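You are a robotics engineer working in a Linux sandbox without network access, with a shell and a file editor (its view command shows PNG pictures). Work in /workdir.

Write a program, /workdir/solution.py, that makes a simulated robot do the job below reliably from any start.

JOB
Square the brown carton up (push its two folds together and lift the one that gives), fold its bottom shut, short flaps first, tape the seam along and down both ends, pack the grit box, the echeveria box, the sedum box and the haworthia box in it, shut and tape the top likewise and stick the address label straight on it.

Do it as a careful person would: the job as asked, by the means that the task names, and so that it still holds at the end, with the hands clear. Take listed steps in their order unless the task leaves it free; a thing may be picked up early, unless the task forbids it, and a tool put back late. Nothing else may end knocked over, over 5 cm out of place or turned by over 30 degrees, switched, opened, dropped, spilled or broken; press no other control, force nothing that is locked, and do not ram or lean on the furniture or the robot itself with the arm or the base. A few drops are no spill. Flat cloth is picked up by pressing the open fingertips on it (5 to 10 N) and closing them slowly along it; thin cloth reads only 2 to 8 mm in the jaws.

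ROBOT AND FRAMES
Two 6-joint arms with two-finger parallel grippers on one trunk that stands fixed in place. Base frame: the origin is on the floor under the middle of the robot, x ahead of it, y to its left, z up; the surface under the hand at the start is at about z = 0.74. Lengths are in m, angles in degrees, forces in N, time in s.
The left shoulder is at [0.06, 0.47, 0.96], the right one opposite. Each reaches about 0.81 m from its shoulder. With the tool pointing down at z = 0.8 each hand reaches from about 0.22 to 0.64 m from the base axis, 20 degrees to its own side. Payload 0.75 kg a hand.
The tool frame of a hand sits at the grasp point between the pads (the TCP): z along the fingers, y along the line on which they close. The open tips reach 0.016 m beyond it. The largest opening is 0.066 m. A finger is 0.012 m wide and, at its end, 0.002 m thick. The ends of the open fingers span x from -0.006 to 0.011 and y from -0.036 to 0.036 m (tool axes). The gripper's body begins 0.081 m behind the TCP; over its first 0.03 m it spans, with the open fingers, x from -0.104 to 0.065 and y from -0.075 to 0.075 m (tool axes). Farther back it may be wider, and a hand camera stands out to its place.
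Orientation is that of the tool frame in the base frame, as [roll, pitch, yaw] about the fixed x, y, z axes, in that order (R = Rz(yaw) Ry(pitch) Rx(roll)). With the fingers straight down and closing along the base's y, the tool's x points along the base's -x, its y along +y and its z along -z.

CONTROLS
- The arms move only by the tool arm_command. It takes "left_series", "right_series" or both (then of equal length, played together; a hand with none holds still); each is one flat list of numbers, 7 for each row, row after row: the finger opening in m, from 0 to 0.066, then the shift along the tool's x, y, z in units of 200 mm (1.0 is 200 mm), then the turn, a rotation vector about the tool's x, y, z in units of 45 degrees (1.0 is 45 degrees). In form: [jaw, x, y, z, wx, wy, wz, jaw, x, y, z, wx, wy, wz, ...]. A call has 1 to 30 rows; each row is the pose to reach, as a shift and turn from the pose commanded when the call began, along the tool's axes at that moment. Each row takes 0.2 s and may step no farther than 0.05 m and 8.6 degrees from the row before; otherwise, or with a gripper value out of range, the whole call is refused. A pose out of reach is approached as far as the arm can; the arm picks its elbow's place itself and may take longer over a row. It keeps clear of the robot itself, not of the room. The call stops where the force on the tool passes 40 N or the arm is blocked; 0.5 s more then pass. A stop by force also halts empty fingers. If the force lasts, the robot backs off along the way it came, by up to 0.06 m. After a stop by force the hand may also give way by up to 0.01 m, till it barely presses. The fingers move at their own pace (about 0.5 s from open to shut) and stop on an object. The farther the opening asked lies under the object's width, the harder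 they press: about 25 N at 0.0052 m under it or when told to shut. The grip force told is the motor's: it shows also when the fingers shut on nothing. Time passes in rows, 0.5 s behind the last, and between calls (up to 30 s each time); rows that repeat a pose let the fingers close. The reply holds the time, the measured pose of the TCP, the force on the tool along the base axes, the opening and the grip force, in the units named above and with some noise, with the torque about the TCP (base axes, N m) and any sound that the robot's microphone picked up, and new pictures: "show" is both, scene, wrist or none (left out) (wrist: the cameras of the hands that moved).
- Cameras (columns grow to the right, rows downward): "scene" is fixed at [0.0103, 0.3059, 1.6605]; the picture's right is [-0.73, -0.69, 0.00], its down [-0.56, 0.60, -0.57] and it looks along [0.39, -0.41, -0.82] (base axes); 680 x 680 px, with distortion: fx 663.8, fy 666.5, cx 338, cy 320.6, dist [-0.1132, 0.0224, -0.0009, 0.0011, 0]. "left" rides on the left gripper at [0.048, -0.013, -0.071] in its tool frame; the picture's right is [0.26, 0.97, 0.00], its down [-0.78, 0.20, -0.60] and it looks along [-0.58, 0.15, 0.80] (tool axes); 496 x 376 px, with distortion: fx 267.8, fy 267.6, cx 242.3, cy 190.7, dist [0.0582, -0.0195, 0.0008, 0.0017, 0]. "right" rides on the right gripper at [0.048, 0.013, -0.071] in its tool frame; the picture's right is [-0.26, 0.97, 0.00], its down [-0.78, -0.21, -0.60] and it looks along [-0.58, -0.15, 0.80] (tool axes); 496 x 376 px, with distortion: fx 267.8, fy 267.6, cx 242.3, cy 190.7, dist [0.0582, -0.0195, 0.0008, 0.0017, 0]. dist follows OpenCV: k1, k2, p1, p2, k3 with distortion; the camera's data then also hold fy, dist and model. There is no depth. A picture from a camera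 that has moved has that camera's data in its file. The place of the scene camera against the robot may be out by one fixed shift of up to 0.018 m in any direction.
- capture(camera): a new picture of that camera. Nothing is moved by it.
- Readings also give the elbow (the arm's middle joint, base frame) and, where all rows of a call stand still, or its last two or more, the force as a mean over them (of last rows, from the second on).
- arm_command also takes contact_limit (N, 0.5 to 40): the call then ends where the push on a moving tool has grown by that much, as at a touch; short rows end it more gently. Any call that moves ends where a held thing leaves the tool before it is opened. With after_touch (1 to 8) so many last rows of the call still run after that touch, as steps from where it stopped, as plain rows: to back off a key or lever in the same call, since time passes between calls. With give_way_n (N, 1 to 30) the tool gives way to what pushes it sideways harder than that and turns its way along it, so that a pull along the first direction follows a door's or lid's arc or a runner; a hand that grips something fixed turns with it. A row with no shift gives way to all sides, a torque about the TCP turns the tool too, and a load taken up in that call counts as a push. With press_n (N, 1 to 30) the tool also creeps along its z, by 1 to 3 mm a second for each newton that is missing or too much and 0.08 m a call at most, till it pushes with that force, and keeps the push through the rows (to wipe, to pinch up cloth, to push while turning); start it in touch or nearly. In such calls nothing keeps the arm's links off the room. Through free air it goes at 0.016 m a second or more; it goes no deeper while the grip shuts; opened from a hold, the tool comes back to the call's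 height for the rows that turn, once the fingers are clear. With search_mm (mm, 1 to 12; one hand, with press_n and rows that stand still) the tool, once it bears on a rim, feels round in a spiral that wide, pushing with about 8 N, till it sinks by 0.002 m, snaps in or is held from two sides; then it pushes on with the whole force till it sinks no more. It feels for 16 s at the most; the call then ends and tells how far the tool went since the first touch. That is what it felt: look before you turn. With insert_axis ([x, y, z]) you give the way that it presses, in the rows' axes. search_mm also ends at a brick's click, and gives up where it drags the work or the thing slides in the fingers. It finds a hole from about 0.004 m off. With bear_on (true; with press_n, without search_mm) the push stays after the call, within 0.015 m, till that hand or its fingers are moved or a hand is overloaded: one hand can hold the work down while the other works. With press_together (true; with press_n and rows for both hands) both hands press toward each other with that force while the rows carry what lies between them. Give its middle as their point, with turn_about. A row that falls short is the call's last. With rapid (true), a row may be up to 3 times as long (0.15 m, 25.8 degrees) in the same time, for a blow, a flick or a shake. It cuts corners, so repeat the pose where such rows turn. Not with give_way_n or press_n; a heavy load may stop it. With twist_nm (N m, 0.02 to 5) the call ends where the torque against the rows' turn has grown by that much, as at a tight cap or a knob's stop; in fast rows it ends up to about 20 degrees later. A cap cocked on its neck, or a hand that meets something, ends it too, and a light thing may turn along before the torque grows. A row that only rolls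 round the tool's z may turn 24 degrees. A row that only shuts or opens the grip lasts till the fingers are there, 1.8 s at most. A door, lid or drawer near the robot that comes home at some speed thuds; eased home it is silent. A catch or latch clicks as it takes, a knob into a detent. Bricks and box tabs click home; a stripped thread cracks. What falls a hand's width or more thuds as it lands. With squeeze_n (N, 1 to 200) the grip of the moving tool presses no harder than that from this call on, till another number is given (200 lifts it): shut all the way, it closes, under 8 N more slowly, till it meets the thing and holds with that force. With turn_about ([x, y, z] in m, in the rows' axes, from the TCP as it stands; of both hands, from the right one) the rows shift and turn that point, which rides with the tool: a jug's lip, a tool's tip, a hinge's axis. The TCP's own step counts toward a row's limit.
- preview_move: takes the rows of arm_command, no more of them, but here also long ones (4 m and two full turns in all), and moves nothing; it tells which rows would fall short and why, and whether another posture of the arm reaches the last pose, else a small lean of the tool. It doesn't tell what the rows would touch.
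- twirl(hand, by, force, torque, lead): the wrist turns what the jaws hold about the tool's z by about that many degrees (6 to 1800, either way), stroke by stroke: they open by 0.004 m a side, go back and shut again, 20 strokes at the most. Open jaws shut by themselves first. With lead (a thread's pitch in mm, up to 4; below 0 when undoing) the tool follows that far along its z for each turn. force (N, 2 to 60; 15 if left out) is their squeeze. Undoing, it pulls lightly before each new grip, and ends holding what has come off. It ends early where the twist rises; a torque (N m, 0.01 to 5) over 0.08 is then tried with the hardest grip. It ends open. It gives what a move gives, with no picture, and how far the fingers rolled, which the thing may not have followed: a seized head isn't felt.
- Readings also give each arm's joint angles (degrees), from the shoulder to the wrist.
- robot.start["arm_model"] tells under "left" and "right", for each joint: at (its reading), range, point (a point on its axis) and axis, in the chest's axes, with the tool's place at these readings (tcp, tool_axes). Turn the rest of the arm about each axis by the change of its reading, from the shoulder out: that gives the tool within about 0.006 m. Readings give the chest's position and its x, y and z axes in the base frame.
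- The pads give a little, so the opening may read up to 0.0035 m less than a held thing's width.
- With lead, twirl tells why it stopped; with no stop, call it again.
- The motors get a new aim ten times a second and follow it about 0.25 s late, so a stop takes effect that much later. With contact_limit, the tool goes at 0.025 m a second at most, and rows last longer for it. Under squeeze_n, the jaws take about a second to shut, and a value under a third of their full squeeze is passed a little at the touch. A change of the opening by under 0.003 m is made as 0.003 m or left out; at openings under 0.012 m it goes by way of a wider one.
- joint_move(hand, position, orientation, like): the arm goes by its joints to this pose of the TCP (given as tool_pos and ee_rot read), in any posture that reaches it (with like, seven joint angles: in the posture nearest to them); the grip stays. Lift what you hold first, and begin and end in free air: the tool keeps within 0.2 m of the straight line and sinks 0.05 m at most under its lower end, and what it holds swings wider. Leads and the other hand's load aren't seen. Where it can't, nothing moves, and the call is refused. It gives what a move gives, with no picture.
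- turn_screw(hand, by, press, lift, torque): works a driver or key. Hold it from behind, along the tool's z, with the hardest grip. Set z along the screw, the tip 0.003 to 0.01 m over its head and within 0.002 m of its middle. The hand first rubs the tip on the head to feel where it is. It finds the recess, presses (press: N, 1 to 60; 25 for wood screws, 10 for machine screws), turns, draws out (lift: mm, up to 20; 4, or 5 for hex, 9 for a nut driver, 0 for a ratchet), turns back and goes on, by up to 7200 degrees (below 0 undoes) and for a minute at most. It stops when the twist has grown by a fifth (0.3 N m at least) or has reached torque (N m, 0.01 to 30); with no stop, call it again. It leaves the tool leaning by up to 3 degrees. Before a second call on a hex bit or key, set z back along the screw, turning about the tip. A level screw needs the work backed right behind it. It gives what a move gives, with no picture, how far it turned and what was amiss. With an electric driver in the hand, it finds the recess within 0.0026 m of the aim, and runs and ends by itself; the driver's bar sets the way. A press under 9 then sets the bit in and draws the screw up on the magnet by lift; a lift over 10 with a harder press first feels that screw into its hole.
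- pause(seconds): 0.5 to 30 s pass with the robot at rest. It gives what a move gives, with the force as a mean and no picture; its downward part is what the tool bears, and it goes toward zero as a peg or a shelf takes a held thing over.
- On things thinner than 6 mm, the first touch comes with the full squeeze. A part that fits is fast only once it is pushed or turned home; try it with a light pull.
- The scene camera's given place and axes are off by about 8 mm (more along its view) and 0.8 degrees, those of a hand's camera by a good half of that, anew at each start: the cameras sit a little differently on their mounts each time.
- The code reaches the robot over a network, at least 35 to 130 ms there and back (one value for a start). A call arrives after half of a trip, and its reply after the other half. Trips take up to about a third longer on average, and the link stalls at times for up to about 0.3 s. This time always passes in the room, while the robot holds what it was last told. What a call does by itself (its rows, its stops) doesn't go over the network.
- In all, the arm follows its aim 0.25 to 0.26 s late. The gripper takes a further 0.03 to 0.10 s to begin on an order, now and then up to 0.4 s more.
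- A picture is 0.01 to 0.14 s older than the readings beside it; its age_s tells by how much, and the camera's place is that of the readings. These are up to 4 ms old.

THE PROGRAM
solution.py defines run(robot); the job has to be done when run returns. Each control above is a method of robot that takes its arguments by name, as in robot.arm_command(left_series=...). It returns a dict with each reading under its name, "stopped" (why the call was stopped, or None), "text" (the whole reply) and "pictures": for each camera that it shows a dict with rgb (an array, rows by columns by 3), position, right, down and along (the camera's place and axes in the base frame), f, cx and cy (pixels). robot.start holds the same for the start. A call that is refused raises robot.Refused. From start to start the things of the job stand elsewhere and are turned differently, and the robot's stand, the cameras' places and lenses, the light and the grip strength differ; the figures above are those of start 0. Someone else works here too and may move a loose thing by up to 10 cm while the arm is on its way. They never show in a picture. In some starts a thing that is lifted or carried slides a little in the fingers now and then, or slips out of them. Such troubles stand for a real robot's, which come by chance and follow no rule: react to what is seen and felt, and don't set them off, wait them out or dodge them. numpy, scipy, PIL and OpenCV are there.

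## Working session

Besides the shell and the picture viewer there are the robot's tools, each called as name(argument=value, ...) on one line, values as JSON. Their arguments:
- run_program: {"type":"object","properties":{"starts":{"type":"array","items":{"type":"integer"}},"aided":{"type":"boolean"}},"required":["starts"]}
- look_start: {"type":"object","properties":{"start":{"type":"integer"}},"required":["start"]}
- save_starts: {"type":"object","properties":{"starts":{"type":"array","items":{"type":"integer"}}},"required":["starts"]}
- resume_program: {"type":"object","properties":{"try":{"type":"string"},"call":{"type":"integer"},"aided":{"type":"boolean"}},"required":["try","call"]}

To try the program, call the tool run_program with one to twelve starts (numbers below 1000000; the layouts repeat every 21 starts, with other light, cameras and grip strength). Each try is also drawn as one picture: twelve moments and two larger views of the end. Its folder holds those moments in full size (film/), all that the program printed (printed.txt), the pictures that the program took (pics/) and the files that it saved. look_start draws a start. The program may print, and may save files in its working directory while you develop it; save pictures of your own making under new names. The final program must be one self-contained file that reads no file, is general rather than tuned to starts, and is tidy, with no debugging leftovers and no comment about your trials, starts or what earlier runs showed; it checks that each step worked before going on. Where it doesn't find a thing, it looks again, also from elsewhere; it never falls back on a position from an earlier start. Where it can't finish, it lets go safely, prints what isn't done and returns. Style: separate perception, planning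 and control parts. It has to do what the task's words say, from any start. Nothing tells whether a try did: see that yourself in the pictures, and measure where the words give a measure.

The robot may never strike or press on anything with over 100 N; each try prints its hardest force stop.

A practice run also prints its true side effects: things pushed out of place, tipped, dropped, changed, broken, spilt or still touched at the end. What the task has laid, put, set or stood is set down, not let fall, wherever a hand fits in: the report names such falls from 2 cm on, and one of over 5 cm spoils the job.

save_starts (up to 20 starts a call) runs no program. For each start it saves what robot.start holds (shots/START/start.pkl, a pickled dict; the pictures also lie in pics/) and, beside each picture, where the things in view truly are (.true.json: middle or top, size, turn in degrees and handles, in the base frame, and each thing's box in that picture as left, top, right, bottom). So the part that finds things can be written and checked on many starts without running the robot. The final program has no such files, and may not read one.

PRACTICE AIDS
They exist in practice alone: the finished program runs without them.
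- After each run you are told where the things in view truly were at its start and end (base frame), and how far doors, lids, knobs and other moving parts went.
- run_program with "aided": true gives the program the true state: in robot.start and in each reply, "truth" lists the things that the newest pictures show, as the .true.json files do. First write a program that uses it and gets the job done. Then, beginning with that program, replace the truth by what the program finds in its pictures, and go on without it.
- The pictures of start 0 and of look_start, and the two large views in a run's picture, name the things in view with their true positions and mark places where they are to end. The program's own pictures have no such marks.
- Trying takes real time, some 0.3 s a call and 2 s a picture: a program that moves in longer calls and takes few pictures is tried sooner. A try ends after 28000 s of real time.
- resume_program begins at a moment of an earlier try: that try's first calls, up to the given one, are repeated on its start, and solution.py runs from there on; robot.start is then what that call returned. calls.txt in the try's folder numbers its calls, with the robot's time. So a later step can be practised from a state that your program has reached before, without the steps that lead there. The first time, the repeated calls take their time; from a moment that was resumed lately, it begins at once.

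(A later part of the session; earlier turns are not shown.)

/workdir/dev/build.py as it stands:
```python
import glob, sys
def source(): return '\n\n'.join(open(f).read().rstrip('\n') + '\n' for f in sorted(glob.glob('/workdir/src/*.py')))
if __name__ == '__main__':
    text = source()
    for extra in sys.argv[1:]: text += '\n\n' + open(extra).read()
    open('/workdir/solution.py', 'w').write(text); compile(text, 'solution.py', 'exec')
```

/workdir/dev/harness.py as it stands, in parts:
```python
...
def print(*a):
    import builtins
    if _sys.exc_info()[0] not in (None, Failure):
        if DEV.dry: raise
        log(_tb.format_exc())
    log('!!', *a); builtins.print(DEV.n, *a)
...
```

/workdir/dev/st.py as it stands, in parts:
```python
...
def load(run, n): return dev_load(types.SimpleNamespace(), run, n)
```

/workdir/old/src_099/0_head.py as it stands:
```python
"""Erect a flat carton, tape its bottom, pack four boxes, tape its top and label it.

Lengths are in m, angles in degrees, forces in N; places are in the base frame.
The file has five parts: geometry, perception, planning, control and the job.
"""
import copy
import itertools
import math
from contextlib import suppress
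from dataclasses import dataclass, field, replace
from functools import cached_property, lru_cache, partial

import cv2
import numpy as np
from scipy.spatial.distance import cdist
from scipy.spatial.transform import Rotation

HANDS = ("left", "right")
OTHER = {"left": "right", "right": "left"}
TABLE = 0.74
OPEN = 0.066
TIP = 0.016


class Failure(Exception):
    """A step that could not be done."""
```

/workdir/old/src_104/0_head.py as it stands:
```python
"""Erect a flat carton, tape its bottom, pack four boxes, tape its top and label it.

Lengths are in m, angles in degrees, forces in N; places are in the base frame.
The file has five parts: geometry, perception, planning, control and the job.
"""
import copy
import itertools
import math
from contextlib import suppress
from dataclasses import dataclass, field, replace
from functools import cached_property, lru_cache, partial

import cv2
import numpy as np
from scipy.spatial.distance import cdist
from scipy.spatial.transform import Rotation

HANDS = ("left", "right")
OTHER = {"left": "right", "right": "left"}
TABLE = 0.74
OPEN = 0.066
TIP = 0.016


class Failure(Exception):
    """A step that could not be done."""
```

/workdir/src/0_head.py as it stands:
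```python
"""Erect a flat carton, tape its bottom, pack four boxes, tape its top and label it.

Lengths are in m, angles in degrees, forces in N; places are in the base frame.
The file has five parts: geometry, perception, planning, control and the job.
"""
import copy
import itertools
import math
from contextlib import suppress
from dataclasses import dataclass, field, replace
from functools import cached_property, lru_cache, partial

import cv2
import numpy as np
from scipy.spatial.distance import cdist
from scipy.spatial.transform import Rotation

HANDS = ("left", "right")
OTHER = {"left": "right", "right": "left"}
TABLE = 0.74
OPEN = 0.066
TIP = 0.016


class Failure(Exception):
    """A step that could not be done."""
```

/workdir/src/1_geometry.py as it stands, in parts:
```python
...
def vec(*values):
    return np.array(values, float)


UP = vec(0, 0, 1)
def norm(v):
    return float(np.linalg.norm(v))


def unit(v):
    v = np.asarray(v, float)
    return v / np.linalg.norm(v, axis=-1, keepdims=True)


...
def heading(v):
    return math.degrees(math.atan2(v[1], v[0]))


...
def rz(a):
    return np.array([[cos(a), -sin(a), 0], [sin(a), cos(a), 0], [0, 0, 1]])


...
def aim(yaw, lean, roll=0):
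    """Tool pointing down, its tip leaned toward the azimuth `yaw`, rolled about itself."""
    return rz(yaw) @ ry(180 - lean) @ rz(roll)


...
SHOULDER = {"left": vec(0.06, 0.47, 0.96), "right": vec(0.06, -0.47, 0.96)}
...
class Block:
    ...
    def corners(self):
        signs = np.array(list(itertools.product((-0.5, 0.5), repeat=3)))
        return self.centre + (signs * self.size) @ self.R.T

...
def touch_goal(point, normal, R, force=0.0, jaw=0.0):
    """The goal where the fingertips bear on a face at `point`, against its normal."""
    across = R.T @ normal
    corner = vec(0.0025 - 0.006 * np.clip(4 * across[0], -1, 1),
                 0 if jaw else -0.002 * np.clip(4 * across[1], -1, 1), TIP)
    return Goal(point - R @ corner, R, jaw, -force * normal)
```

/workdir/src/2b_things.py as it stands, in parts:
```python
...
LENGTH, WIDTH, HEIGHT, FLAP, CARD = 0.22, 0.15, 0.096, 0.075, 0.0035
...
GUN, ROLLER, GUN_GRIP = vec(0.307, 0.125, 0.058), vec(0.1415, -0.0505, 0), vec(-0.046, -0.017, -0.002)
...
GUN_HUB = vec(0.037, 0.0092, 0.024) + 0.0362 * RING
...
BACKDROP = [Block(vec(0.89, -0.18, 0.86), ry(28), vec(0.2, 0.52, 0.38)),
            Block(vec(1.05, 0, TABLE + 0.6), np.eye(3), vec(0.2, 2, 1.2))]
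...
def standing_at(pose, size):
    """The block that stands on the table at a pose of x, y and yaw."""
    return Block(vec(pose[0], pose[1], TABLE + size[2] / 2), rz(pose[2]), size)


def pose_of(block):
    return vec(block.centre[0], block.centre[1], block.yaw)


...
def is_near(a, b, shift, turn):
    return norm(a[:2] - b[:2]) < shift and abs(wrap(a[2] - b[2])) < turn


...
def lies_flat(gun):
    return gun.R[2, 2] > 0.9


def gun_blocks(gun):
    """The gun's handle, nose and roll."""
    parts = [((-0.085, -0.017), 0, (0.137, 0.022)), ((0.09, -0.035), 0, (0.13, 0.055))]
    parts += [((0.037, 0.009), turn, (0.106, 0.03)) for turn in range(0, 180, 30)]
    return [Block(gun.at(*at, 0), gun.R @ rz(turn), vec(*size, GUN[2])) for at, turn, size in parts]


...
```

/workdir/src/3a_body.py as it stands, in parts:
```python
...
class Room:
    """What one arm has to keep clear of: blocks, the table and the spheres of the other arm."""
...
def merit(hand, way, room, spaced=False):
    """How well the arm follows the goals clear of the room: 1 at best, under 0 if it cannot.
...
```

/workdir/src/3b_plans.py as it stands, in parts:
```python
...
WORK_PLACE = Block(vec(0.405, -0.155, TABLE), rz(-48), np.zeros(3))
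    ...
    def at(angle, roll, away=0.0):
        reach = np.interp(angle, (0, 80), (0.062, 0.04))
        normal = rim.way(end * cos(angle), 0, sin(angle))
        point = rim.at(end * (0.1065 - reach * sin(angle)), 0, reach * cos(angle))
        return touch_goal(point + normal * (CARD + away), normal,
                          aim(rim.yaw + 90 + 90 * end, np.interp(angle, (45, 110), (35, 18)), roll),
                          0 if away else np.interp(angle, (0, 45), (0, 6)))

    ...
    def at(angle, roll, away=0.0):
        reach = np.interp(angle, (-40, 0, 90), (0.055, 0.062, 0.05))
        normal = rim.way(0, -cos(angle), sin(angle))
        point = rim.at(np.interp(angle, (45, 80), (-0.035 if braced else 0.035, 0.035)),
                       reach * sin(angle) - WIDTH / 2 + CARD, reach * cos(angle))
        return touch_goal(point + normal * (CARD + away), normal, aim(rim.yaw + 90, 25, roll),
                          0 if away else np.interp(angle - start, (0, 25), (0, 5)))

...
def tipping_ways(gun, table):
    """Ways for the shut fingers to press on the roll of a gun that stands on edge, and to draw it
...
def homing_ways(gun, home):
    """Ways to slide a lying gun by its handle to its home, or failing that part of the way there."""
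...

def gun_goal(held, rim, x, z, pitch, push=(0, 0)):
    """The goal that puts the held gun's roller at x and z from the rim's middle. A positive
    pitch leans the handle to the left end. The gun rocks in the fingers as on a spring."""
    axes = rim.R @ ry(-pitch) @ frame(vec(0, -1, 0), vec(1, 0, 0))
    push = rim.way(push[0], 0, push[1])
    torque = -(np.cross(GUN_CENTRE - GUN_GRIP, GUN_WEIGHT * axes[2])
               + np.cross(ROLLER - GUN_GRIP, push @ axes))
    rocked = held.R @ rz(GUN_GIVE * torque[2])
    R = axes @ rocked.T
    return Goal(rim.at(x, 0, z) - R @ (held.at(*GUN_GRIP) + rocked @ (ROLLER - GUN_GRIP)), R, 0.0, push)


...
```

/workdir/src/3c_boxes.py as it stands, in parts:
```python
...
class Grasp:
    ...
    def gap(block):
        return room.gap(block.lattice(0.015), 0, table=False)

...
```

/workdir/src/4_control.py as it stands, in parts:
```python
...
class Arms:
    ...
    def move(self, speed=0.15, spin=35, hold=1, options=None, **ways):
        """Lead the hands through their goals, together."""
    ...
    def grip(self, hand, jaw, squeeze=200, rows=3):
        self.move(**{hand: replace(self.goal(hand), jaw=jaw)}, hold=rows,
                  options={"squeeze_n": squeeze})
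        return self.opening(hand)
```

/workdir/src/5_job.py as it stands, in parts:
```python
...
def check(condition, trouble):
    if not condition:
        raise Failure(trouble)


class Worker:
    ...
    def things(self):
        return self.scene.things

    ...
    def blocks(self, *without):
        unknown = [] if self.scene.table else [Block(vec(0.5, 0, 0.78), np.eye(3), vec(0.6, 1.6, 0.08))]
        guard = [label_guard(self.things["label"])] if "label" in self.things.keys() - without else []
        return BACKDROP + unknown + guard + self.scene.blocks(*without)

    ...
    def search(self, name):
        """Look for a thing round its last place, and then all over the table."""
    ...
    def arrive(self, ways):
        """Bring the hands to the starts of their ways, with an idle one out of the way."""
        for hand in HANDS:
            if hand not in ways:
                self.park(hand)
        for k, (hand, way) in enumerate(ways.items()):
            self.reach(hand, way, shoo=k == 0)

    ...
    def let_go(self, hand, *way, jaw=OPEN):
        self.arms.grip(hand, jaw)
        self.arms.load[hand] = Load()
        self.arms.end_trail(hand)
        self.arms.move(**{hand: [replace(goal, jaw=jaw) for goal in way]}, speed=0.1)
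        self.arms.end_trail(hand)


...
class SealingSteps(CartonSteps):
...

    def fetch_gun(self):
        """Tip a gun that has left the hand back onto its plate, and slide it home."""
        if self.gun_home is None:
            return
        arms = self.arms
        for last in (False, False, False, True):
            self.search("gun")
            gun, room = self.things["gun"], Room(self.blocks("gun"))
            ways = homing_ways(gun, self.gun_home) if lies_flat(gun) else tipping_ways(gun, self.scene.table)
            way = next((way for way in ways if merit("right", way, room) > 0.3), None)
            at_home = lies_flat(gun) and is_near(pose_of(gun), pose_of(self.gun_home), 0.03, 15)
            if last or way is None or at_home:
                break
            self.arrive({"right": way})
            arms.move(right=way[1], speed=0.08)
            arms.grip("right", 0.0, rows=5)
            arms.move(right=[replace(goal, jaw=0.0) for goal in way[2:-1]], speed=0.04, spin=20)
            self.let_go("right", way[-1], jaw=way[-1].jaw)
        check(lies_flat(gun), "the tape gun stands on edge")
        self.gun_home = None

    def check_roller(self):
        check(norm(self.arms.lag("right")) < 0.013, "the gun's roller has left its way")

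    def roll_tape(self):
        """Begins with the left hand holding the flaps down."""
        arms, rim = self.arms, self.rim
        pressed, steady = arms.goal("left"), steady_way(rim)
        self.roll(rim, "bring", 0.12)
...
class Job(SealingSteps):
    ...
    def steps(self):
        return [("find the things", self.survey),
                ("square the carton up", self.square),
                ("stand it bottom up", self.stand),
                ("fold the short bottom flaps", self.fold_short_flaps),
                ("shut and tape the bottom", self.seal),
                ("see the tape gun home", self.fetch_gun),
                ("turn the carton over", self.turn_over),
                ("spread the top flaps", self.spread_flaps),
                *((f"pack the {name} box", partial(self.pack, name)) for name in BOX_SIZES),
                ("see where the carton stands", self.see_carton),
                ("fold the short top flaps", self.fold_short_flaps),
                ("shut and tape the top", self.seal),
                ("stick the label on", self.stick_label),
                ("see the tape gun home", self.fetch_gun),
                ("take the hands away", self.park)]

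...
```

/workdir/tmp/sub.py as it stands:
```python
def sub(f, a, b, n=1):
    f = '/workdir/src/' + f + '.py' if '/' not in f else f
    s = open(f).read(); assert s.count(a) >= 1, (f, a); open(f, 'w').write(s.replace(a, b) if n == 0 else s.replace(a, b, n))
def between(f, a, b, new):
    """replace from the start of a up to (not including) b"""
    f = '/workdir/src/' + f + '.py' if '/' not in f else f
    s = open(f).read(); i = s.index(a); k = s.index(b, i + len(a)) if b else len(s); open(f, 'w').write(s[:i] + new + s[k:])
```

```bash
cd /workdir; grep -n "def find_gun" -B2 -A40 src/2*.py | cut -c1-150 | head -120; grep -n "GUN" src/0_head.py src/1_geometry.py | head -30; cat tmp/proof.py | head -50; cat runs/104_start110/pics/887_scene.json
```

```text
src/2d_finding.py-181-
src/2d_finding.py-182-
src/2d_finding.py:183:def find_gun(views, poses):
src/2d_finding.py-184-    """The gun is taken to lie flat, unless it shows clearly better on edge, where it glares."""
src/2d_finding.py-185-    red = np.vstack([grid_points(np.linspace(-0.145, -0.045, 5), [-0.017], [0.011]),
src/2d_finding.py-186-                     GUN_HUB.mean(0) + 0.026 * RING[::6]])
src/2d_finding.py-187-    parts = {"red": red, "orange": GUN_ROLL.mean(0) + 0.04 * RING[::4]}
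src/2d_finding.py-188-
src/2d_finding.py-189-    def fit(rest, colours, count, glare):
src/2d_finding.py-190-        shares = sum(colour_share(views, colour, poses, parts[colour] @ rest[0].T + rest[1] * UP)
src/2d_finding.py-191-                     for colour in colours)
src/2d_finding.py-192-        starts = leading(poses, shares, count)[0]
src/2d_finding.py-193-        return fit_gun(facing(views, vec(*starts[0][:2], TABLE + GUN[2]), 4),
src/2d_finding.py-194-                       partial(resting_gun, rest=rest), starts, (0.006, 0.006, 4), glare, glare)
src/2d_finding.py-195-
src/2d_finding.py-196-    best = flat = fit(GUN_RESTS[0], ["red"], 1, False)
src/2d_finding.py-197-    for rest in GUN_RESTS[1:] if flat[1] < 1.25 else ():
src/2d_finding.py-198-        _, sureness, scores = edge = fit(rest, parts, 150, True)
src/2d_finding.py-199-        if sureness > flat[1] + 0.4 and scores[0] > 50 and scores.sum() > best[2].sum():
src/2d_finding.py-200-            best = edge
src/2d_finding.py-201-    return best[:2]
src/2d_finding.py-202-
src/2d_finding.py-203-
src/2d_finding.py-204-def find_held_gun(views, tool, held):
src/2d_finding.py-205-    """The gun in the tool's axes; between flat fingers it can only shift, and droop.
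src/2d_finding.py-206-    Since it is known to be there, a third of the usual likeness will do."""
src/2d_finding.py-207-    def model(values):
src/2d_finding.py-208-        R = held.R @ ry(values[3])
src/2d_finding.py-209-        shift = np.clip(values[:3], (-0.04, -0.005, -0.05), (0.04, 0.005, 0.05))
src/2d_finding.py-210-        centre = held.at(*shift) + (held.R - R) @ vec(0.07, 0, 0)
src/2d_finding.py-211-        return Block(tool.p + tool.R @ centre, tool.R @ R, GUN)
src/2d_finding.py-212-
src/2d_finding.py-213-    starts = [vec(0, 0, -0.116 * sin(droop), droop) for droop in range(-15, 16, 5)]
src/2d_finding.py-214-    gun, sureness, _ = fit_gun(views, model, starts, (0.004, 0.003, 0.004, 3), glare=True)
src/2d_finding.py-215-    return Block((gun.centre - tool.p) @ tool.R, tool.R.T @ gun.R, GUN), 3 * sureness
src/2d_finding.py-216-
src/2d_finding.py-217-
src/2d_finding.py-218-class Scene:
src/2d_finding.py-219-    """What is known of the table and of the things on it."""
src/2d_finding.py-220-    GRIDS = {"flat": (0.015, 180, 7.5), "gun": (0.012, 360, 7.5), "label": (0.008, 360, 10)}
src/2d_finding.py-221-
src/2d_finding.py-222-    def __init__(self):
src/2d_finding.py-223-        self.table = None
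"""proof.py RUN start... : per start: bottom (left, right end), packed, top (left, right end), label"""
import sys, glob, json, cv2, numpy as np, os
rows = []
for s in sys.argv[2:]:
    d = '/workdir/runs/%s_start%s/pics/' % (sys.argv[1], s)
    pics = sorted(((int(os.path.basename(f).split('_')[0]), os.path.basename(f).split('_')[1][:-4], f) for f in glob.glob(d + '*.png')))
    meta = [json.load(open(f[:-4] + '.json')) for _, _, f in pics]
    ends = [k for k in range(3, len(pics)) if [p[1] for p in pics[k - 3:k + 1]] == ['left', 'right', 'scene', 'right'] and pics[k][0] > 250
            and meta[k]['along'][1] > 0.35 and meta[k]['along'][2] > -0.8 and meta[k]['position'][1] < -0.25]
    ins = [k for k in range(len(pics)) if pics[k][1] == 'right' and meta[k]['along'][2] < -0.95 and ends and k < ends[-1]]
    def packed():
        wide = [k for k in range(len(pics) - 1) if pics[k][1] == 'right' and pics[k + 1][1] == 'scene' and b < k < t
                and meta[k]['position'][2] > 1.1 and meta[k]['position'][0] < 0.3 and meta[k]['position'][1] < -0.2]
        def pink(k):
            im = cv2.imread(pics[k][2])[40:200, 150:340].astype(float) + 1
            return ((im[..., 2] > 1.25 * im[..., 1]) & (im[..., 0] > 1.02 * im[..., 1]) & (im[..., 2] > 60)).sum()
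        return max(wide[::-1][:6], key=pink)
    mid = [k for k in ends if pics[k][0] < 0.6 * pics[-1][0]]
    b, t = (mid or ends)[-1], ends[-1]
    last = max(k for k in range(len(pics)) if pics[k][1] == 'right')
    print(s, [pics[k][0] for k in ends])
    row = []
    for k in (b - 3, b, packed(), t - 3, t, last):
        im = cv2.resize(cv2.imread(pics[k][2]), (330, 250), interpolation=cv2.INTER_AREA)
        cv2.putText(im, '%s:%d' % (s, pics[k][0]), (4, 14), 0, 0.5, (0, 255, 255), 1); row.append(im)
    rows.append(np.hstack(row))
cv2.imwrite('/workdir/tmp/m.png', np.vstack(rows)); cv2.imwrite('/workdir/tmp/m2.png', np.hstack([r[:, 660:990] for r in rows]))
{"position": [0.3536, -0.6909, 1.4756], "right": [0.9638, -0.2668, 0.0], "down": [-0.193, -0.6974, -0.6902], "along": [0.1841, 0.6652, -0.7236], "f": 580.0, "cx": 338.0, "cy": 320.6, "fy": 582.4, "dist": [-0.1132, 0.0224, -0.0009, 0.0011, 0], "model": "radial", "age_s": 0.085}
```

```bash
cd /workdir; sed -n 1,200p src/5_job.py
```

```text
# ----------------------------------------------------------------------------
# The job
# ----------------------------------------------------------------------------

def check(condition, trouble):
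    if not condition:
        raise Failure(trouble)


class Worker:
    """Moving about, looking, and keeping track of the things."""

    def __init__(self, robot):
        self.arms = Arms(robot, Calibration())
        self.scene = Scene()

    @property
    def things(self):
        return self.scene.things

    @property
    def carton(self):
        return self.scene.carton

    @property
    def rim(self):
        return self.scene.carton.rim

    def set_flaps(self, angles):
        self.scene.carton = self.carton.with_flaps(angles)

    def blocks(self, *without):
        unknown = [] if self.scene.table else [Block(vec(0.5, 0, 0.78), np.eye(3), vec(0.6, 1.6, 0.08))]
        guard = [label_guard(self.things["label"])] if "label" in self.things.keys() - without else []
        return BACKDROP + unknown + guard + self.scene.blocks(*without)

    def room(self, hand):
        return Room(self.blocks(), self.arms.spheres(OTHER[hand]))

    def idle(self, hands=HANDS):
        """Those of the hands that neither hold nor press on anything."""
        return [hand for hand in hands
                if not self.arms.load[hand].weight and not self.arms.goal(hand).push.any()]

    def reach(self, hand, way, *without, shoo=False):
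        """Bring the hand to the start of the way, in the posture that follows it best.
        With `shoo`, the other hand makes room for it."""
        q = posture_for(hand, way)
        check(q is not None, f"the {hand} arm cannot follow its way from {np.round(way[0].p, 2)}")
        if way[0].jaw != self.arms.goal(hand).jaw:
            self.arms.grip(hand, way[0].jaw, rows=1)
        other = self.arms.spheres(OTHER[hand])
        if shoo and Room([], other).gap(*self.arms.spheres(hand, q), table=False) < 0.02:
            self.park(OTHER[hand])
        self.arms.travel(hand, q, self.blocks(*without))

    def park(self, *hands):
        for hand in self.idle(hands or HANDS):
            if np.abs(self.arms.state[hand].q - PARKED[hand]).max() > 5:
                self.arms.travel(hand, PARKED[hand], self.blocks())

    def view_from(self, hand, goal):
        """The hand's view from a pose, in a list that is empty where there is no such pose."""
        if goal is None:
            return []
        self.reach(hand, [goal], shoo=True)
        return [self.arms.view(hand)]

    def look_at(self, target, aside=0):
        """Views of a place from the idle hands and from the scene camera."""
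        views = []
        for hand in self.idle():
            room = Room(self.blocks()) if self.idle([OTHER[hand]]) else self.room(hand)
            views += self.view_from(hand, best_viewpoint(hand, target, aside, room))
        return views + [self.arms.view("scene")]

    def overview(self, turn=0):
        """Views of the whole table."""
        views = []
        for hand, x, y, azimuth, dip, distance in OVERVIEWS:
            self.park(OTHER[hand])
            goal = viewpoint(vec(x, y, TABLE), azimuth + turn, dip, distance)
            if self.idle([hand]) and merit(hand, [goal], self.room(hand)) > 0:
                views += self.view_from(hand, goal)
        self.park()
        return views + [self.arms.view("scene")]

    def survey(self):
        """Calibrate the arms and the cameras, and find everything."""
        arms, scene, views, wide = self.arms, self.scene, [], []
        self.park()
        for hand in HANDS:
            for q in SURVEY[hand]:
                arms.travel(hand, vec(*q), self.blocks())
                views.append(arms.view(hand))
                wide.append(arms.view("scene"))
            self.park(hand)
        views += [max(wide, key=lambda view: view.free.mean())] + self.overview()
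        check(arms.calibration.solve(views), "the pictures share too few features to calibrate by")
        arms.calibration.balance(views)
        for hand in HANDS:
            arms.rest_here(hand)
        scene.table = find_table(views)
        for name in ("flat", "gun", "label", *reversed(BOX_SIZES)):
            if not scene.find(name, views):
                self.search(name)

    def search(self, name):
        """Look for a thing round its last place, and then all over the table."""
        if name in self.things:
            views = self.look_at(self.things[name].centre)
            if self.scene.find(name, self.scene.uncluttered(views), 0.13):
                return
        for turn in (0, 25, -25):
            if self.scene.find(name, self.scene.uncluttered(self.overview(turn))):
                return
        raise Failure(f"the {name} cannot be found")

    def see_carton(self, *others):
        """Find the carton as it is thought to be, or in one of the other states."""
        for aside in (0, 30, -30):
            views = self.look_at(vec(*self.carton.pose[:2], TABLE + 0.1), aside)
            cover = self.scene.cover(views)
            fits = [find_carton(cover, carton) for carton in (self.carton, *others)]
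            sagged = [find_carton(cover, carton) for carton in self.carton.sagged()]
            fits += [fit for fit in sagged if fit[0].skew < -25]
            carton, sureness = max(fits, key=lambda fit: cover.score(fit[0].plates()))
            if sureness > 1:
                self.scene.carton = carton
                for name in self.scene.update(views):
                    with suppress(Failure):
                        self.search(name)
                return views
        raise Failure("the carton cannot be found")

    def arrive(self, ways):
        """Bring the hands to the starts of their ways, with an idle one out of the way."""
        for hand in HANDS:
            if hand not in ways:
                self.park(hand)
        for k, (hand, way) in enumerate(ways.items()):
            self.reach(hand, way, shoo=k == 0)

    def shows_at(self, name, views):
        """The thing as the views show it at its known place; None if they do not."""
        seen, sureness = self.scene.refit(name, self.scene.uncluttered(views))
        stayed = is_near(pose_of(seen), pose_of(self.things[name]), 0.012, 5 if name == "flat" else 10)
        return seen if sureness > 1 and stayed else None

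    def approach(self, name, **ways):
        """Bring the hands to their ways' starts and look at the thing from there.
        False if the thing is no longer where the ways were planned for."""
        self.arrive(ways)
        planned, cameras = self.things[name], (*HANDS, "scene") if name == "flat" else ways
        if seen := self.shows_at(name, map(self.arms.view, cameras)):
            self.things[name] = planned if name == "flat" else seen
            return True
        self.search(name)
        if not is_near(pose_of(self.things[name]), pose_of(planned), 0.008, 3 if name == "flat" else 6):
            return False
        self.arrive(ways)
        return True

    def holds(self, hand, width):
        return width - 0.006 < self.arms.opening(hand) < min(width + 0.012, OPEN - 0.004)

    def let_go(self, hand, *way, jaw=OPEN):
        self.arms.grip(hand, jaw)
        self.arms.load[hand] = Load()
        self.arms.end_trail(hand)
        self.arms.move(**{hand: [replace(goal, jaw=jaw) for goal in way]}, speed=0.1)
        self.arms.end_trail(hand)


class BoxSteps(Worker):
    """Putting boxes aside and packing them."""
    held_box = None         # the hand, the name and the grasp
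    drawn = ()              # the names of the boxes that have been drawn out of nooks

    def boxes(self):
        return [name for name in BOX_SIZES if name in self.things]

    def surround(self, hand, name, grasp):
        """Bring the open fingers down round the box; False if it is no longer there."""
        arms = self.arms
        for last in (False, True):
            if not self.approach(name, **{hand: grasp.way(self.things[name])}):
                break
            way = grasp.way(self.things[name])
            arms.move(**{hand: way}, speed=0.08)
            if arms.lag(hand)[2] > -0.012 and (last or self.shows_at(name, [arms.view(hand)])):
                return True
            arms.move(**{hand: way[0]}, speed=0.08)
        return False

    def take_box(self, hand, name, grasp):
        """Lift the box; False if it was not where it had been, or did not stay in the fingers."""
        if not self.surround(hand, name, grasp):
            return False
        arms, box = self.arms, self.things[name]
```

```bash
cd /workdir; cat src/3a*.py
```

```text
# ----------------------------------------------------------------------------
# Planning: the robot's shape, clearances and postures
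# ----------------------------------------------------------------------------

def finger_points(jaw, side, depths=(0, 0.015, 0.035, 0.055, 0.075, 0.095)):
    """Points on the edges of one wedge-shaped finger, in the tool's axes."""
    return np.array([(0.0025 + sx * (0.006 + 0.305 * min(d, 0.075)),
                      side * (jaw / 2 + across), TIP - d)
                     for d in depths for sx in (-1, 1)
                     for across in (0.07 * d, 0.002 + 0.384 * min(d, 0.08))])


RAIL = grid_points((-0.035, 0.015), np.linspace(-0.072, 0.072, 7), (-0.081, -0.115))
HOUSING = np.array([(x, y, z) for x, z in ((-0.064, -0.113), (-0.083, -0.104), (-0.102, -0.095),
                                           (-0.118, -0.122), (-0.08, -0.145))
                    for y in (-0.022, 0, 0.022)])
LENS = grid_points((0.04, 0.066), (-0.024, 0.024), (-0.078, -0.1))


PLATFORM = Block(vec(-0.12, 0, 0.8), np.eye(3), vec(0.6, 1.24, 0.066))
SHOULDER_LIFT = vec(0, 1, 0, 0, 0, 0)
SWEEP = np.radians(vec(0.55, 0.55, 0.45, 0.18, 0.22, 0.08))


@lru_cache
def gripper_points(jaw):
    return np.vstack([finger_points(jaw, -1), finger_points(jaw, 1), RAIL, HOUSING, LENS])


def body_spheres(hand, q, jaw, cargo=np.zeros((0, 3))):
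    """Centres and radii of spheres that outline an arm, its gripper and what that holds."""
    tcp, R, elbow, wrist = forward(hand, q)
    hard = np.vstack([gripper_points(round(jaw, 3)), cargo])
    links = np.vstack([np.linspace(tcp - 0.135 * R[:, 2], wrist, 3),
                       np.linspace(wrist, elbow, 8)[1:],
                       np.linspace(elbow, SHOULDER[hand], 6)[1:-1]])
    return (np.vstack([tcp + hard @ R.T, links]),
            np.r_[np.zeros(len(hard)), np.full(len(links), 0.04)])


class Room:
    """What one arm has to keep clear of: blocks, the table and the spheres of the other arm."""

    def __init__(self, blocks, spheres=None):
        blocks = [PLATFORM, *blocks]
        self.centres = np.array([block.centre for block in blocks])[:, None]
        self.axes = np.array([block.R for block in blocks])
        self.halves = np.array([block.size for block in blocks])[:, None] / 2
        self.spheres = spheres

    def gap(self, points, radii, table=True):
        d = np.abs((points - self.centres) @ self.axes) - self.halves
        gaps = (np.linalg.norm(np.maximum(d, 0), axis=-1) + np.minimum(d.max(-1), 0)).min(0)
        if table:
            gaps = np.minimum(gaps, points[:, 2] - TABLE)
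        if self.spheres is not None:
            gaps = np.minimum(gaps, (cdist(points, self.spheres[0]) - self.spheres[1]).min(1) - 0.015)
        return float((gaps - radii).min())


def follow(hand, goals, first):
    """Joint angles along the goals, from those of the first; None if the arm cannot follow."""
    path = [first]
    for goal in goals[1:]:
        if path[-1] is None:
            return None
        path.append(inverse_near(hand, goal.p, goal.R, path[-1]))
    return None if path[-1] is None else np.array(path)


def ease(path):
    """How comfortable a joint path is: degrees left to the limits and to the straight wrist."""
    if path is None:
        return -math.inf
    return min(min(joint_margin(q) for q in path) - 5, np.abs(path[:, 4]).min() - 6)


def drawn_in(hand, goal):
    """The goal, brought a little nearer where it lies just beyond the arm's length."""
    out = goal.p - goal.R[:, 2] * HAND - SHOULDER[hand]
    excess = np.clip(norm(out) - FULL_STRETCH, 0, 0.008 if goal.push.any() else 0.025)
    return replace(goal, p=goal.p - excess * unit(out))


def posture_for(hand, way):
    """The joint angles to begin the way in; None if the arm cannot follow it."""
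    q, comfort = best_posture(hand, [drawn_in(hand, goal) for goal in way])
    return q if comfort > -9 else None


def are_in_reach(ways):
    return all(posture_for(hand, way) is not None for hand, way in ways.items())


def best_posture(hand, goals):
    """The first joint angles of the easier way to follow the goals, and its ease."""
    paths = [follow(hand, densified(goals), inverse(hand, goals[0].p, goals[0].R, flipped))
             for flipped in (False, True)]
    path = max(paths, key=lambda path: min(ease(path), 20))
    return (None if path is None else path[0]), ease(path)


def merit(hand, way, room, spaced=False):
    """How well the arm follows the goals clear of the room: 1 at best, under 0 if it cannot.
    Goals that are `spaced` closely enough are checked without those between them."""
    best = -math.inf
    for flipped in (False, True):
        first = inverse(hand, way[0].p, way[0].R, flipped)
        if best < 1 and joint_margin(first) > 5:
            path = follow(hand, way if spaced else densified(way), first)
            if ease(path) > max(0, 10 * best):
                gap = min(room.gap(*body_spheres(hand, q, way[0].jaw)) for q in path)
                best = max(best, min(1, ease(path) / 10, (gap - 0.003) / 0.012))
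    return best


def steps_between(a, b, shift, turn):
    return max(1, math.ceil(norm(b.p - a.p) / shift - 1e-6),
               math.ceil(norm(turn_of(a.R.T @ b.R)) / turn - 1e-6))


def between(a, b, count):
    """`count` evenly spaced goals from just after a up to b."""
    turn = turn_of(a.R.T @ b.R)
    return [Goal(a.p + (b.p - a.p) * t, a.R @ turned(turn * t), b.jaw,
                 a.push + (b.push - a.push) * t, a.twist + (b.twist - a.twist) * t)
            for t in np.arange(1, count + 1) / count]


def densified(goals, shift=0.03, turn=10):
    out = [goals[0]]
    for a, b in zip(goals, goals[1:]):
        out += between(a, b, steps_between(a, b, shift, turn))
    return out


def joint_way(hand, postures, jaw):
    """Goals along straight lines between joint postures."""
    path = postures[:1]
    for a, b in zip(postures, postures[1:]):
        path += list(np.linspace(a, b, 2 + int(np.abs((b - a) * SWEEP).sum() / 0.045))[1:])
    return [Goal(*forward(hand, q)[:2], jaw) for q in path]


def find_way(start, end, gap, margin=0.025):
    """Joint angles that lead from start to end in straight legs, with `gap(q)` over the margin
    but for the ends; None if none are found. Two random trees grow toward each other."""
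    ends = [(q, gap(q) - 0.002) for q in (start, end)]
    rng = np.random.default_rng(0)

    def is_free(a, b):
        for q in np.linspace(a, b, 2 + int(np.abs((b - a) * SWEEP).sum() / 0.02))[:0:-1]:
            if gap(q) < min(margin, *(g + 0.1 * np.abs((q - e) * SWEEP).sum() for e, g in ends)):
                return False
        return True

    def grow(tree, target):
        nodes = np.array([branch[-1] for branch in tree])
        branch = tree[int(np.abs((nodes - target) * SWEEP).sum(1).argmin())]
        for q in np.linspace(branch[-1], target,
                             2 + int(np.abs((target - branch[-1]) * SWEEP).sum() / 0.12))[1:]:
            if not is_free(branch[-1], q):
                return branch, False
            branch = branch + [q]
            tree.append(branch)
        return branch, True

    if is_free(start, end):
        return [end]
    for first, last in sorted(itertools.product((0, 8, 16, 24), repeat=2), key=sum)[1:]:
        way = [start, start - first * SHOULDER_LIFT, end - last * SHOULDER_LIFT, end]
        if all(map(is_free, way, way[1:])):
            return [b for a, b in zip(way, way[1:]) if (a != b).any()]
    trees = [[[start]], [[end]]]
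    for attempt in range(400):
        k = attempt % 2
        target = (start + (end - start) * rng.random() - 15 * SHOULDER_LIFT
                  + rng.normal(size=6) * vec(15, 20, 20, 20, 20, 20) * (1 + attempt / 150))
        mine, _ = grow(trees[k], np.clip(target, JOINT_LOW + 6, JOINT_HIGH - 6))
        other, met = grow(trees[1 - k], mine[-1])
        if met:
            way, legs = (mine + other[-2::-1])[::1 - 2 * k], []
            while len(way) > 1:
                way = way[next((i for i in range(len(way) - 1, 1, -1)
                                if abs(way[i][4]) > 5 and is_free(way[0], way[i])), 1):]
                legs.append(way[0])
            return legs
    return None


def stops_between(start, end, stride):
    """Joint angles that divide a leg, clear of the straight wrist if that can be done."""
    least = 1 + int(np.abs((end - start) * SWEEP).sum() / stride)
    return max((np.linspace(start, end, 1 + count)[1:] for count in range(least, least + 3)),
               key=lambda stops: min(8, np.abs(stops[:, 4]).min()))


def hide_robot(view, q, jaw):
    """Mark the pixels of a view that the arms cover."""
    covered = np.zeros(view.free.shape, np.uint8)

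    def cover(points):
        local = (points - view.p) @ view.R.T
        shown = local[:, 2] > np.maximum(0.004, 0.62 * np.hypot(local[:, 0], local[:, 1]))
        if shown.sum() > 2:
            cv2.fillConvexPoly(covered, cv2.convexHull(view.project(points[shown]).astype(int)), 1)

    ball = unit(grid_points((-1, 0.01, 1), (-1, 0.01, 1), (-1, 0.01, 1)))
    for hand in HANDS:
        tcp, R, elbow, wrist = forward(hand, q[hand])
        parts = []
        for side in (-1, 1):
            edges = finger_points(jaw[hand], side, np.linspace(0, 0.095, 20)).reshape(-1, 4, 3)
            parts.append(np.linspace(edges[:, :, None], edges[:, None], 8).reshape(-1, 3))
        if hand != view.name:
            parts += [RAIL, HOUSING, LENS]
            for a, b, radius in ((tcp - 0.125 * R[:, 2], wrist, 0.045), (wrist, elbow, 0.045),
                                 (elbow, SHOULDER[hand], 0.055)):
                cover((np.linspace(a, b, 6)[:, None] + radius * ball).reshape(-1, 3))
        for part in parts:
            cover(tcp + part @ R.T)
    view.free &= cv2.dilate(covered, np.ones((7, 7) if view.name == "scene" else (15, 15))) == 0
```

```bash
cd /workdir; grep -n "GUN\b\|GUN_\|ROLLER" src/2*.py | head -30; grep -n "^def gun_blocks" -A12 src/*.py; grep -n "^def touch_goal" -A16 src/*.py; grep -n "^def aim" -A10 src/*.py; grep -n "^BACKDROP" -A6 src/*.py; grep -n "^def gun_grip" -A8 src/*.py; grep -n "^def lies_flat" -A5 src/*.py; grep -n "^class View" -A45 src/2a*.py | cut -c1-140; cat dev/lib.py; cat go
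```

```text
src/2b_things.py:11:GUN, ROLLER, GUN_GRIP = vec(0.307, 0.125, 0.058), vec(0.1415, -0.0505, 0), vec(-0.046, -0.017, -0.002)
src/2b_things.py:13:GUN_ROLL = np.vstack([vec(0.037, 0.0092, z) + 0.054 * RING for z in (-0.023, 0.024)])
src/2b_things.py:14:GUN_TAPE = [np.vstack([ROLLER + z * UP + 0.0125 * RING for z in (-0.023, 0.024)]),
src/2b_things.py:16:GUN_HUB = vec(0.037, 0.0092, 0.024) + 0.0362 * RING
src/2b_things.py:17:GUN_HANDLE = np.vstack([Block(vec(-0.0853, -0.017, -0.0014), np.eye(3),
src/2b_things.py:20:GUN_RESTS = [(np.eye(3), GUN[2] / 2), (ry(-7) @ rx(90), 0.046), (ry(-21) @ rx(-90), 0.049)]
src/2b_things.py:54:    return Block(vec(pose[0], pose[1], TABLE + rest[1]), rz(pose[2]) @ rest[0], GUN)
src/2b_things.py:65:    return [Block(gun.at(*at, 0), gun.R @ rz(turn), vec(*size, GUN[2])) for at, turn, size in parts]
src/2d_finding.py:170:                              for part in (GUN_HUB, GUN_HANDLE, GUN_ROLL, *GUN_TAPE))
src/2d_finding.py:186:                     GUN_HUB.mean(0) + 0.026 * RING[::6]])
src/2d_finding.py:187:    parts = {"red": red, "orange": GUN_ROLL.mean(0) + 0.04 * RING[::4]}
src/2d_finding.py:193:        return fit_gun(facing(views, vec(*starts[0][:2], TABLE + GUN[2]), 4),
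src/2d_finding.py:196:    best = flat = fit(GUN_RESTS[0], ["red"], 1, False)
src/2d_finding.py:197:    for rest in GUN_RESTS[1:] if flat[1] < 1.25 else ():
src/2d_finding.py:211:        return Block(tool.p + tool.R @ centre, tool.R @ R, GUN)
src/2d_finding.py:215:    return Block((gun.centre - tool.p) @ tool.R, tool.R.T @ gun.R, GUN), 3 * sureness
src/2b_things.py:61:def gun_blocks(gun):
src/2b_things.py-62-    """The gun's handle, nose and roll."""
src/2b_things.py-63-    parts = [((-0.085, -0.017), 0, (0.137, 0.022)), ((0.09, -0.035), 0, (0.13, 0.055))]
src/2b_things.py-64-    parts += [((0.037, 0.009), turn, (0.106, 0.03)) for turn in range(0, 180, 30)]
src/2b_things.py-65-    return [Block(gun.at(*at, 0), gun.R @ rz(turn), vec(*size, GUN[2])) for at, turn, size in parts]
src/2b_things.py-66-
src/2b_things.py-67-
src/2b_things.py-68-@dataclass(frozen=True)
src/2b_things.py-69-class Carton:
src/2b_things.py-70-    """The opened carton: "lying" with a mouth toward the robot, "bottom up" or "upright"."""
src/2b_things.py-71-    stance: str
src/2b_things.py-72-    pose: np.ndarray                    # x, y and yaw of its middle
src/2b_things.py-73-    skew: float = 0.0                   # how far its end walls are from square
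src/1_geometry.py:190:def touch_goal(point, normal, R, force=0.0, jaw=0.0):
src/1_geometry.py-191-    """The goal where the fingertips bear on a face at `point`, against its normal."""
src/1_geometry.py-192-    across = R.T @ normal
src/1_geometry.py-193-    corner = vec(0.0025 - 0.006 * np.clip(4 * across[0], -1, 1),
src/1_geometry.py-194-                 0 if jaw else -0.002 * np.clip(4 * across[1], -1, 1), TIP)
src/1_geometry.py-195-    return Goal(point - R @ corner, R, jaw, -force * normal)
src/1_geometry.py:61:def aim(yaw, lean, roll=0):
src/1_geometry.py-62-    """Tool pointing down, its tip leaned toward the azimuth `yaw`, rolled about itself."""
src/1_geometry.py-63-    return rz(yaw) @ ry(180 - lean) @ rz(roll)
src/1_geometry.py-64-
src/1_geometry.py-65-
src/1_geometry.py-66-def frame(z, y):
src/1_geometry.py-67-    """Axes with the given z, and y as near to the given y as can be."""
src/1_geometry.py-68-    z = unit(z)
src/1_geometry.py-69-    y = unit(y - z * np.dot(y, z))
src/1_geometry.py-70-    return np.column_stack([np.cross(y, z), y, z])
src/1_geometry.py-71-
src/2b_things.py:21:BACKDROP = [Block(vec(0.89, -0.18, 0.86), ry(28), vec(0.2, 0.52, 0.38)),
src/2b_things.py-22-            Block(vec(1.05, 0, TABLE + 0.6), np.eye(3), vec(0.2, 2, 1.2))]
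src/2b_things.py-23-RIGHT, FAR, LEFT, NEAR = range(4)
src/2b_things.py-24-
src/2b_things.py-25-
src/2b_things.py-26-def standing_at(pose, size):
src/2b_things.py-27-    """The block that stands on the table at a pose of x, y and yaw."""
src/3b_plans.py:301:def gun_grip(gun):
src/3b_plans.py-302-    return Goal(gun.at(*GUN_GRIP), aim(gun.yaw, 48, 180), 0.045)
src/3b_plans.py-303-
src/3b_plans.py-304-
src/3b_plans.py-305-def gripped_gun():
src/3b_plans.py-306-    """The gun in the tool's axes, as that grip should leave it."""
src/3b_plans.py-307-    R = aim(0, 53, 180).T
src/3b_plans.py-308-    return Block(-R @ GUN_GRIP, R, GUN)
src/3b_plans.py-309-
src/2b_things.py:57:def lies_flat(gun):
src/2b_things.py-58-    return gun.R[2, 2] > 0.9
src/2b_things.py-59-
src/2b_things.py-60-
src/2b_things.py-61-def gun_blocks(gun):
src/2b_things.py-62-    """The gun's handle, nose and roll."""
8:class View:
9-    """One undistorted picture; `p` and `R` hold its calibrated place, `free` its usable pixels."""
10-
11-    def __init__(self, name, picture, joints=None):
12-        self.name, self.joints = name, joints
13-        u, _, vt = np.linalg.svd(np.array([picture[k] for k in ("right", "down", "along")], float))
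14-        self.told = np.array(picture["position"], float), u @ vt
15-        self.p, self.R = self.told
16-        self.K = np.array([[picture["f"], 0, picture["cx"]],
17-                           [0, picture.get("fy", picture["f"]), picture["cy"]], [0, 0, 1.0]])
18-        rgb, lens = np.asarray(picture["rgb"]), np.array(picture.get("dist", [0] * 5), float)
19-        self.rgb = cv2.undistort(rgb, self.K, lens)
20-        filled = cv2.undistort(np.full(rgb.shape[:2], 255, np.uint8), self.K, lens)
21-        self.free = cv2.erode(filled, np.ones((5, 5)), borderValue=0) == 255
22-        self.cast, self.maps = np.zeros(2), {}
23-
24-    def project(self, points):
25-        image = (points - self.p) @ (self.K @ self.R).T
26-        return np.clip(image[..., :2] / np.maximum(image[..., 2:], 1e-4), -3e4, 3e4)
27-
28-    def bearings(self, pixels):
29-        """Unit rays in the camera's axes."""
30-        return unit(np.c_[pixels, np.ones(len(pixels))] @ np.linalg.inv(self.K).T)
31-
32-    def sample(self, image, points):
33-        """The image's values where the points show; NaN where they are hidden or outside."""
34-        pixels = self.project(points).astype(np.float32).reshape(-1, 2)
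35-        rows = np.resize(pixels, (len(pixels) // 4096 + 1, min(len(pixels), 4096), 2))
36-        values = cv2.remap(image, rows, None, cv2.INTER_LINEAR, borderValue=(math.nan,) * 4)
37-        return values.reshape(-1, *image.shape[2:])[:len(pixels)].reshape(
38-            points.shape[:-1] + image.shape[2:])
39-
40-    def without(self, hidden):
41-        """A copy in which these pixels count as hidden."""
42-        view = copy.copy(self)
43-        view.free, view.maps = self.free & ~hidden, {}
44-        view.colours = np.where(view.free[..., None], self.colours, np.float32("nan"))
45-        return view
46-
47-    def tinted(self, cast):
48-        """A copy with this further cast taken out."""
49-        view = copy.copy(self)
50-        view.colours, view.maps = self.colours - np.float32([*cast, 0]), {}
51-        return view
52-
53-    def tints(self):
import sys; sys.path.insert(0, '/workdir/dev')
import build as _b
exec(compile(_b.source(), 'all_src', 'exec'))
np.set_printoptions(precision=4, suppress=True, linewidth=190)
#!/bin/sh
cd /workdir && python3 dev/build.py dev/harness.py tmp/e.py && python3 dev/dry.py $1 2>&1 | tail -${2:-8}
```

```bash
cd /workdir; ./py - <<'E'
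import numpy as np, json, cv2
m = json.load(open('runs/104_start110/pics/887_scene.json'))
K = np.array([[m['f'],0,m['cx']],[0,m['fy'],m['cy']],[0,0,1]])
def hit(u,v,z):
    x = cv2.undistortPoints(np.array([[[u,v]]],float),K,np.array(m['dist']))[0,0]
    d = np.array(m['right'])*x[0]+np.array(m['down'])*x[1]+np.array(m['along'])
    p = np.array(m['position']); return p+d*(z-p[2])/d[2]
s=680/400
for n,(u,v,z) in dict(hub=(437,888,0.80),handle_end=(484,977,0.775),roller=(452,838,0.77),board_corner=(480,878,0.74)).items():
    print(n, hit((u-120)*s,(v-600)*s,z).round(3))
s=680/200
for n,(u,v,z) in dict(hub0=(194,166,0.80),handle_end0=(155,195,0.775),roller0=(222,167,0.77)).items():
    print(n, hit((u-60)*s,v*s,z).round(3))
E
```

```text
hub [ 0.694 -0.427  0.8  ]
handle_end [ 0.706 -0.617  0.775]
roller [ 0.814 -0.301  0.77 ]
board_corner [ 0.84  -0.411  0.74 ]
hub0 [ 0.553 -0.485  0.8  ]
handle_end0 [ 0.378 -0.541  0.775]
roller0 [ 0.673 -0.515  0.77 ]
```

```bash
cd /workdir; sed -n 8,22p src/2b_things.py; grep -n "FULL_STRETCH\|^HAND\b\|HAND," src/0_head.py src/1_geometry.py | head; cat > tmp/hw.py <<'E'
from lib import *
import time
home = standing_at(vec(0.52,-0.50,10), GUN)
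def gun_from(hub, end):
    yaw = heading(vec(*hub,0)-vec(*end,0)) - 7.8
    return standing_at(vec(*(vec(*hub,0) - rz(yaw)@vec(0.037,0.009,0))[:2], yaw), GUN)
gun, home = gun_from((0.694,-0.427),(0.706,-0.617)), gun_from((0.553,-0.485),(0.378,-0.541))
print(pose_of(gun), pose_of(home))
carton = standing_at(pose_of(WORK_PLACE), vec(LENGTH, WIDTH, HEIGHT))
room = Room(BACKDROP+[carton]); free = Room([carton])
for way in homing_ways(gun, home):
    print(round(merit('right', way, room),2), round(merit('right', way, free),2), round(merit('right', way[:2], free),2))
E
./py tmp/hw.py
```

```text
BOX_COLOURS = {"grit": "white", "echeveria": "green", "sedum": "yellow", "haworthia": "pink"}
FLAT = vec(LENGTH + WIDTH, HEIGHT + 2 * FLAP, 0.009)
FEEDER, LABEL = vec(0.12, 0.118, 0.075), vec(0.07, 0.1, 0)
GUN, ROLLER, GUN_GRIP = vec(0.307, 0.125, 0.058), vec(0.1415, -0.0505, 0), vec(-0.046, -0.017, -0.002)
RING = np.array([(cos(a), sin(a), 0) for a in range(0, 360, 12)])
GUN_ROLL = np.vstack([vec(0.037, 0.0092, z) + 0.054 * RING for z in (-0.023, 0.024)])
GUN_TAPE = [np.vstack([ROLLER + z * UP + 0.0125 * RING for z in (-0.023, 0.024)]),
            np.array([(x, y, z) for x, y in ((0.131, -0.056), (0.085, 0.0335)) for z in (-0.023, 0.024)])]
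GUN_HUB = vec(0.037, 0.0092, 0.024) + 0.0362 * RING
GUN_HANDLE = np.vstack([Block(vec(-0.0853, -0.017, -0.0014), np.eye(3),
                              vec(0.1265, 0.013, 0.03) + 0.006 * axis).corners()
                        for axis in np.eye(3)])
GUN_RESTS = [(np.eye(3), GUN[2] / 2), (ry(-7) @ rx(90), 0.046), (ry(-21) @ rx(-90), 0.049)]
BACKDROP = [Block(vec(0.89, -0.18, 0.86), ry(28), vec(0.2, 0.52, 0.38)),
            Block(vec(1.05, 0, TABLE + 0.6), np.eye(3), vec(0.2, 2, 1.2))]
src/1_geometry.py:75:UPPER_ARM, FOREARM, HAND, ARM_BEND = 0.30594, 0.3, 0.2, 11.31
src/1_geometry.py:76:FULL_STRETCH = 0.604
src/1_geometry.py:89:    return wrist + R[:, 2] * HAND, R, elbow, wrist
[ 0.7003 -0.4646 85.8139] [ 0.5181 -0.5003  9.9447]
-inf -inf -inf
-inf -inf -inf
-inf -inf -inf
-inf -inf -inf
-inf -inf -inf
-inf -inf -inf
-inf -inf -inf
-inf -inf -inf
-inf -inf -inf
-inf -inf -inf
-inf -inf -inf
-inf -inf -inf
-inf -inf -inf
-inf -inf -inf
-inf -inf -inf
-inf -inf -inf
```

```bash
cd /workdir; ./py - <<'E'
from sub import *
sub('src/3b_plans.py', '''def gun_goal(held, rim''', '''def dragging_ways(gun, home):
    """Ways for the shut fingers to press on the hub of a lying gun, and to draw it nearer to its home."""
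    hub = gun.at(*GUN_HUB.mean(0))
    shift = home.at(*GUN_HUB.mean(0)) - hub
    if norm(shift) > 0.04:
        behind = hub - 0.025 * unit(shift)
        for part, turn, lean in itertools.product((1, 0.5), (0, -30, 30), (15, 30, 45)):
            R = aim(heading(hub - SHOULDER["right"]) + turn, lean)
            yield [touch_goal(behind + along * shift + rise * UP, UP, R, force) for along, rise, force
                   in ((0, 0.06, 0), (0, 0.008, 0), (0, 0, 10), (part, 0, 10), (part, 0.06, 0))]


def fetching_ways(gun, home, table):
    if lies_flat(gun):
        return itertools.chain(homing_ways(gun, home), dragging_ways(gun, home))
    return tipping_ways(gun, table)


def gun_goal(held, rim''')
between('src/5_job.py', '    def fetch_gun(self):', '    def check_roller(self):', '''    def fetch_gun(self):
        """Tip a gun that has left the hand back onto its plate, and slide it home."""
        if self.gun_home is None:
            return
        arms = self.arms
        for moves_left in (4, 3, 2, 1, 0):
            self.search("gun")
            gun, room = self.things["gun"], Room(self.blocks("gun"))
            if lies_flat(gun) and is_near(pose_of(gun), pose_of(self.gun_home), 0.03, 15):
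                self.gun_home = None
                return
            way = next((way for way in fetching_ways(gun, self.gun_home, self.scene.table)
                        if merit("right", way, room) > 0.3), None)
            if way is None or not moves_left:
                break
            self.arrive({"right": way})
            arms.move(right=way[1], speed=0.08)
            arms.grip("right", 0.0, rows=5)
            arms.move(right=[replace(goal, jaw=0.0) for goal in way[2:-1]], speed=0.04, spin=20)
            self.let_go("right", way[-1], jaw=way[-1].jaw)
        check(lies_flat(gun), "the tape gun stands on edge")

    def leave_gun(self):
        self.fetch_gun()
        if self.gun_home:
            self.flaws += ("put the tape gun back",)

''')
sub('src/5_job.py', '''                ("see the tape gun home", self.fetch_gun),
                ("take the hands away"''', '''                ("leave the tape gun at its place", self.leave_gun),
                ("take the hands away"''')
E
diff old/src_104/5_job.py src/5_job.py; cat dev/sub.py
cat >> tmp/hw.py <<'E'
print('drag')
for way in dragging_ways(gun, home):
    print(round(merit('right', way, room),2), round(merit('right', way, free),2), end=' | ')
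rng = np.random.default_rng(0); old = new = n = 0; miss = []
for _ in range(120):
    g = standing_at(vec(rng.uniform(0.35,0.75), rng.uniform(-0.65,-0.25), rng.uniform(-180,180)), GUN)
    if room.gap(np.vstack([b.corners() for b in gun_blocks(g)]), 0, table=False) < -0.02: continue
    n += 1
    a = any(merit('right', w, room) > 0.3 for w in homing_ways(g, home))
    b = a or any(merit('right', w, room) > 0.3 for w in dragging_ways(g, home))
    old += a; new += b
    if not b: miss.append(np.round(pose_of(g),2))
print(n, old, new); print(np.array(miss))
E
./py tmp/hw.py | tail -n +18
```

```text
656c656
<         for last in (False, False, False, True):
---
>         for moves_left in (4, 3, 2, 1, 0):
659,662c659,664
<             ways = homing_ways(gun, self.gun_home) if lies_flat(gun) else tipping_ways(gun, self.scene.table)
<             way = next((way for way in ways if merit("right", way, room) > 0.3), None)
<             at_home = lies_flat(gun) and is_near(pose_of(gun), pose_of(self.gun_home), 0.03, 15)
<             if last or way is None or at_home:
---
>             if lies_flat(gun) and is_near(pose_of(gun), pose_of(self.gun_home), 0.03, 15):
>                 self.gun_home = None
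>                 return
>             way = next((way for way in fetching_ways(gun, self.gun_home, self.scene.table)
>                         if merit("right", way, room) > 0.3), None)
>             if way is None or not moves_left:
670c672,676
<         self.gun_home = None
---
> 
>     def leave_gun(self):
>         self.fetch_gun()
>         if self.gun_home:
>             self.flaws += ("put the tape gun back",)
783c789
<                 ("see the tape gun home", self.fetch_gun),
---
>                 ("leave the tape gun at its place", self.leave_gun),
def sub(f, a, b, n=1):
    f = '/workdir/src/' + f + '.py' if '/' not in f else f
    s = open(f).read(); assert s.count(a) >= 1, (f, a); open(f, 'w').write(s.replace(a, b) if n == 0 else s.replace(a, b, n))
def between(f, a, b, new):
    """replace from the start of a up to (not including) b"""
    f = '/workdir/src/' + f + '.py' if '/' not in f else f
    s = open(f).read(); i = s.index(a); k = s.index(b, i + len(a)) if b else len(s); open(f, 'w').write(s[:i] + new + s[k:])
drag
-inf -inf | 0.99 1 | -inf -inf | -inf -inf | 0.68 0.68 | 1 1 | -inf -inf | 0.73 0.73 | 1 1 | -inf -inf | 0.99 1 | -inf -inf | -inf -inf | 0.68 0.68 | 1 1 | -inf -inf | 0.73 0.73 | 1 1 | 90 62 90
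[]
```

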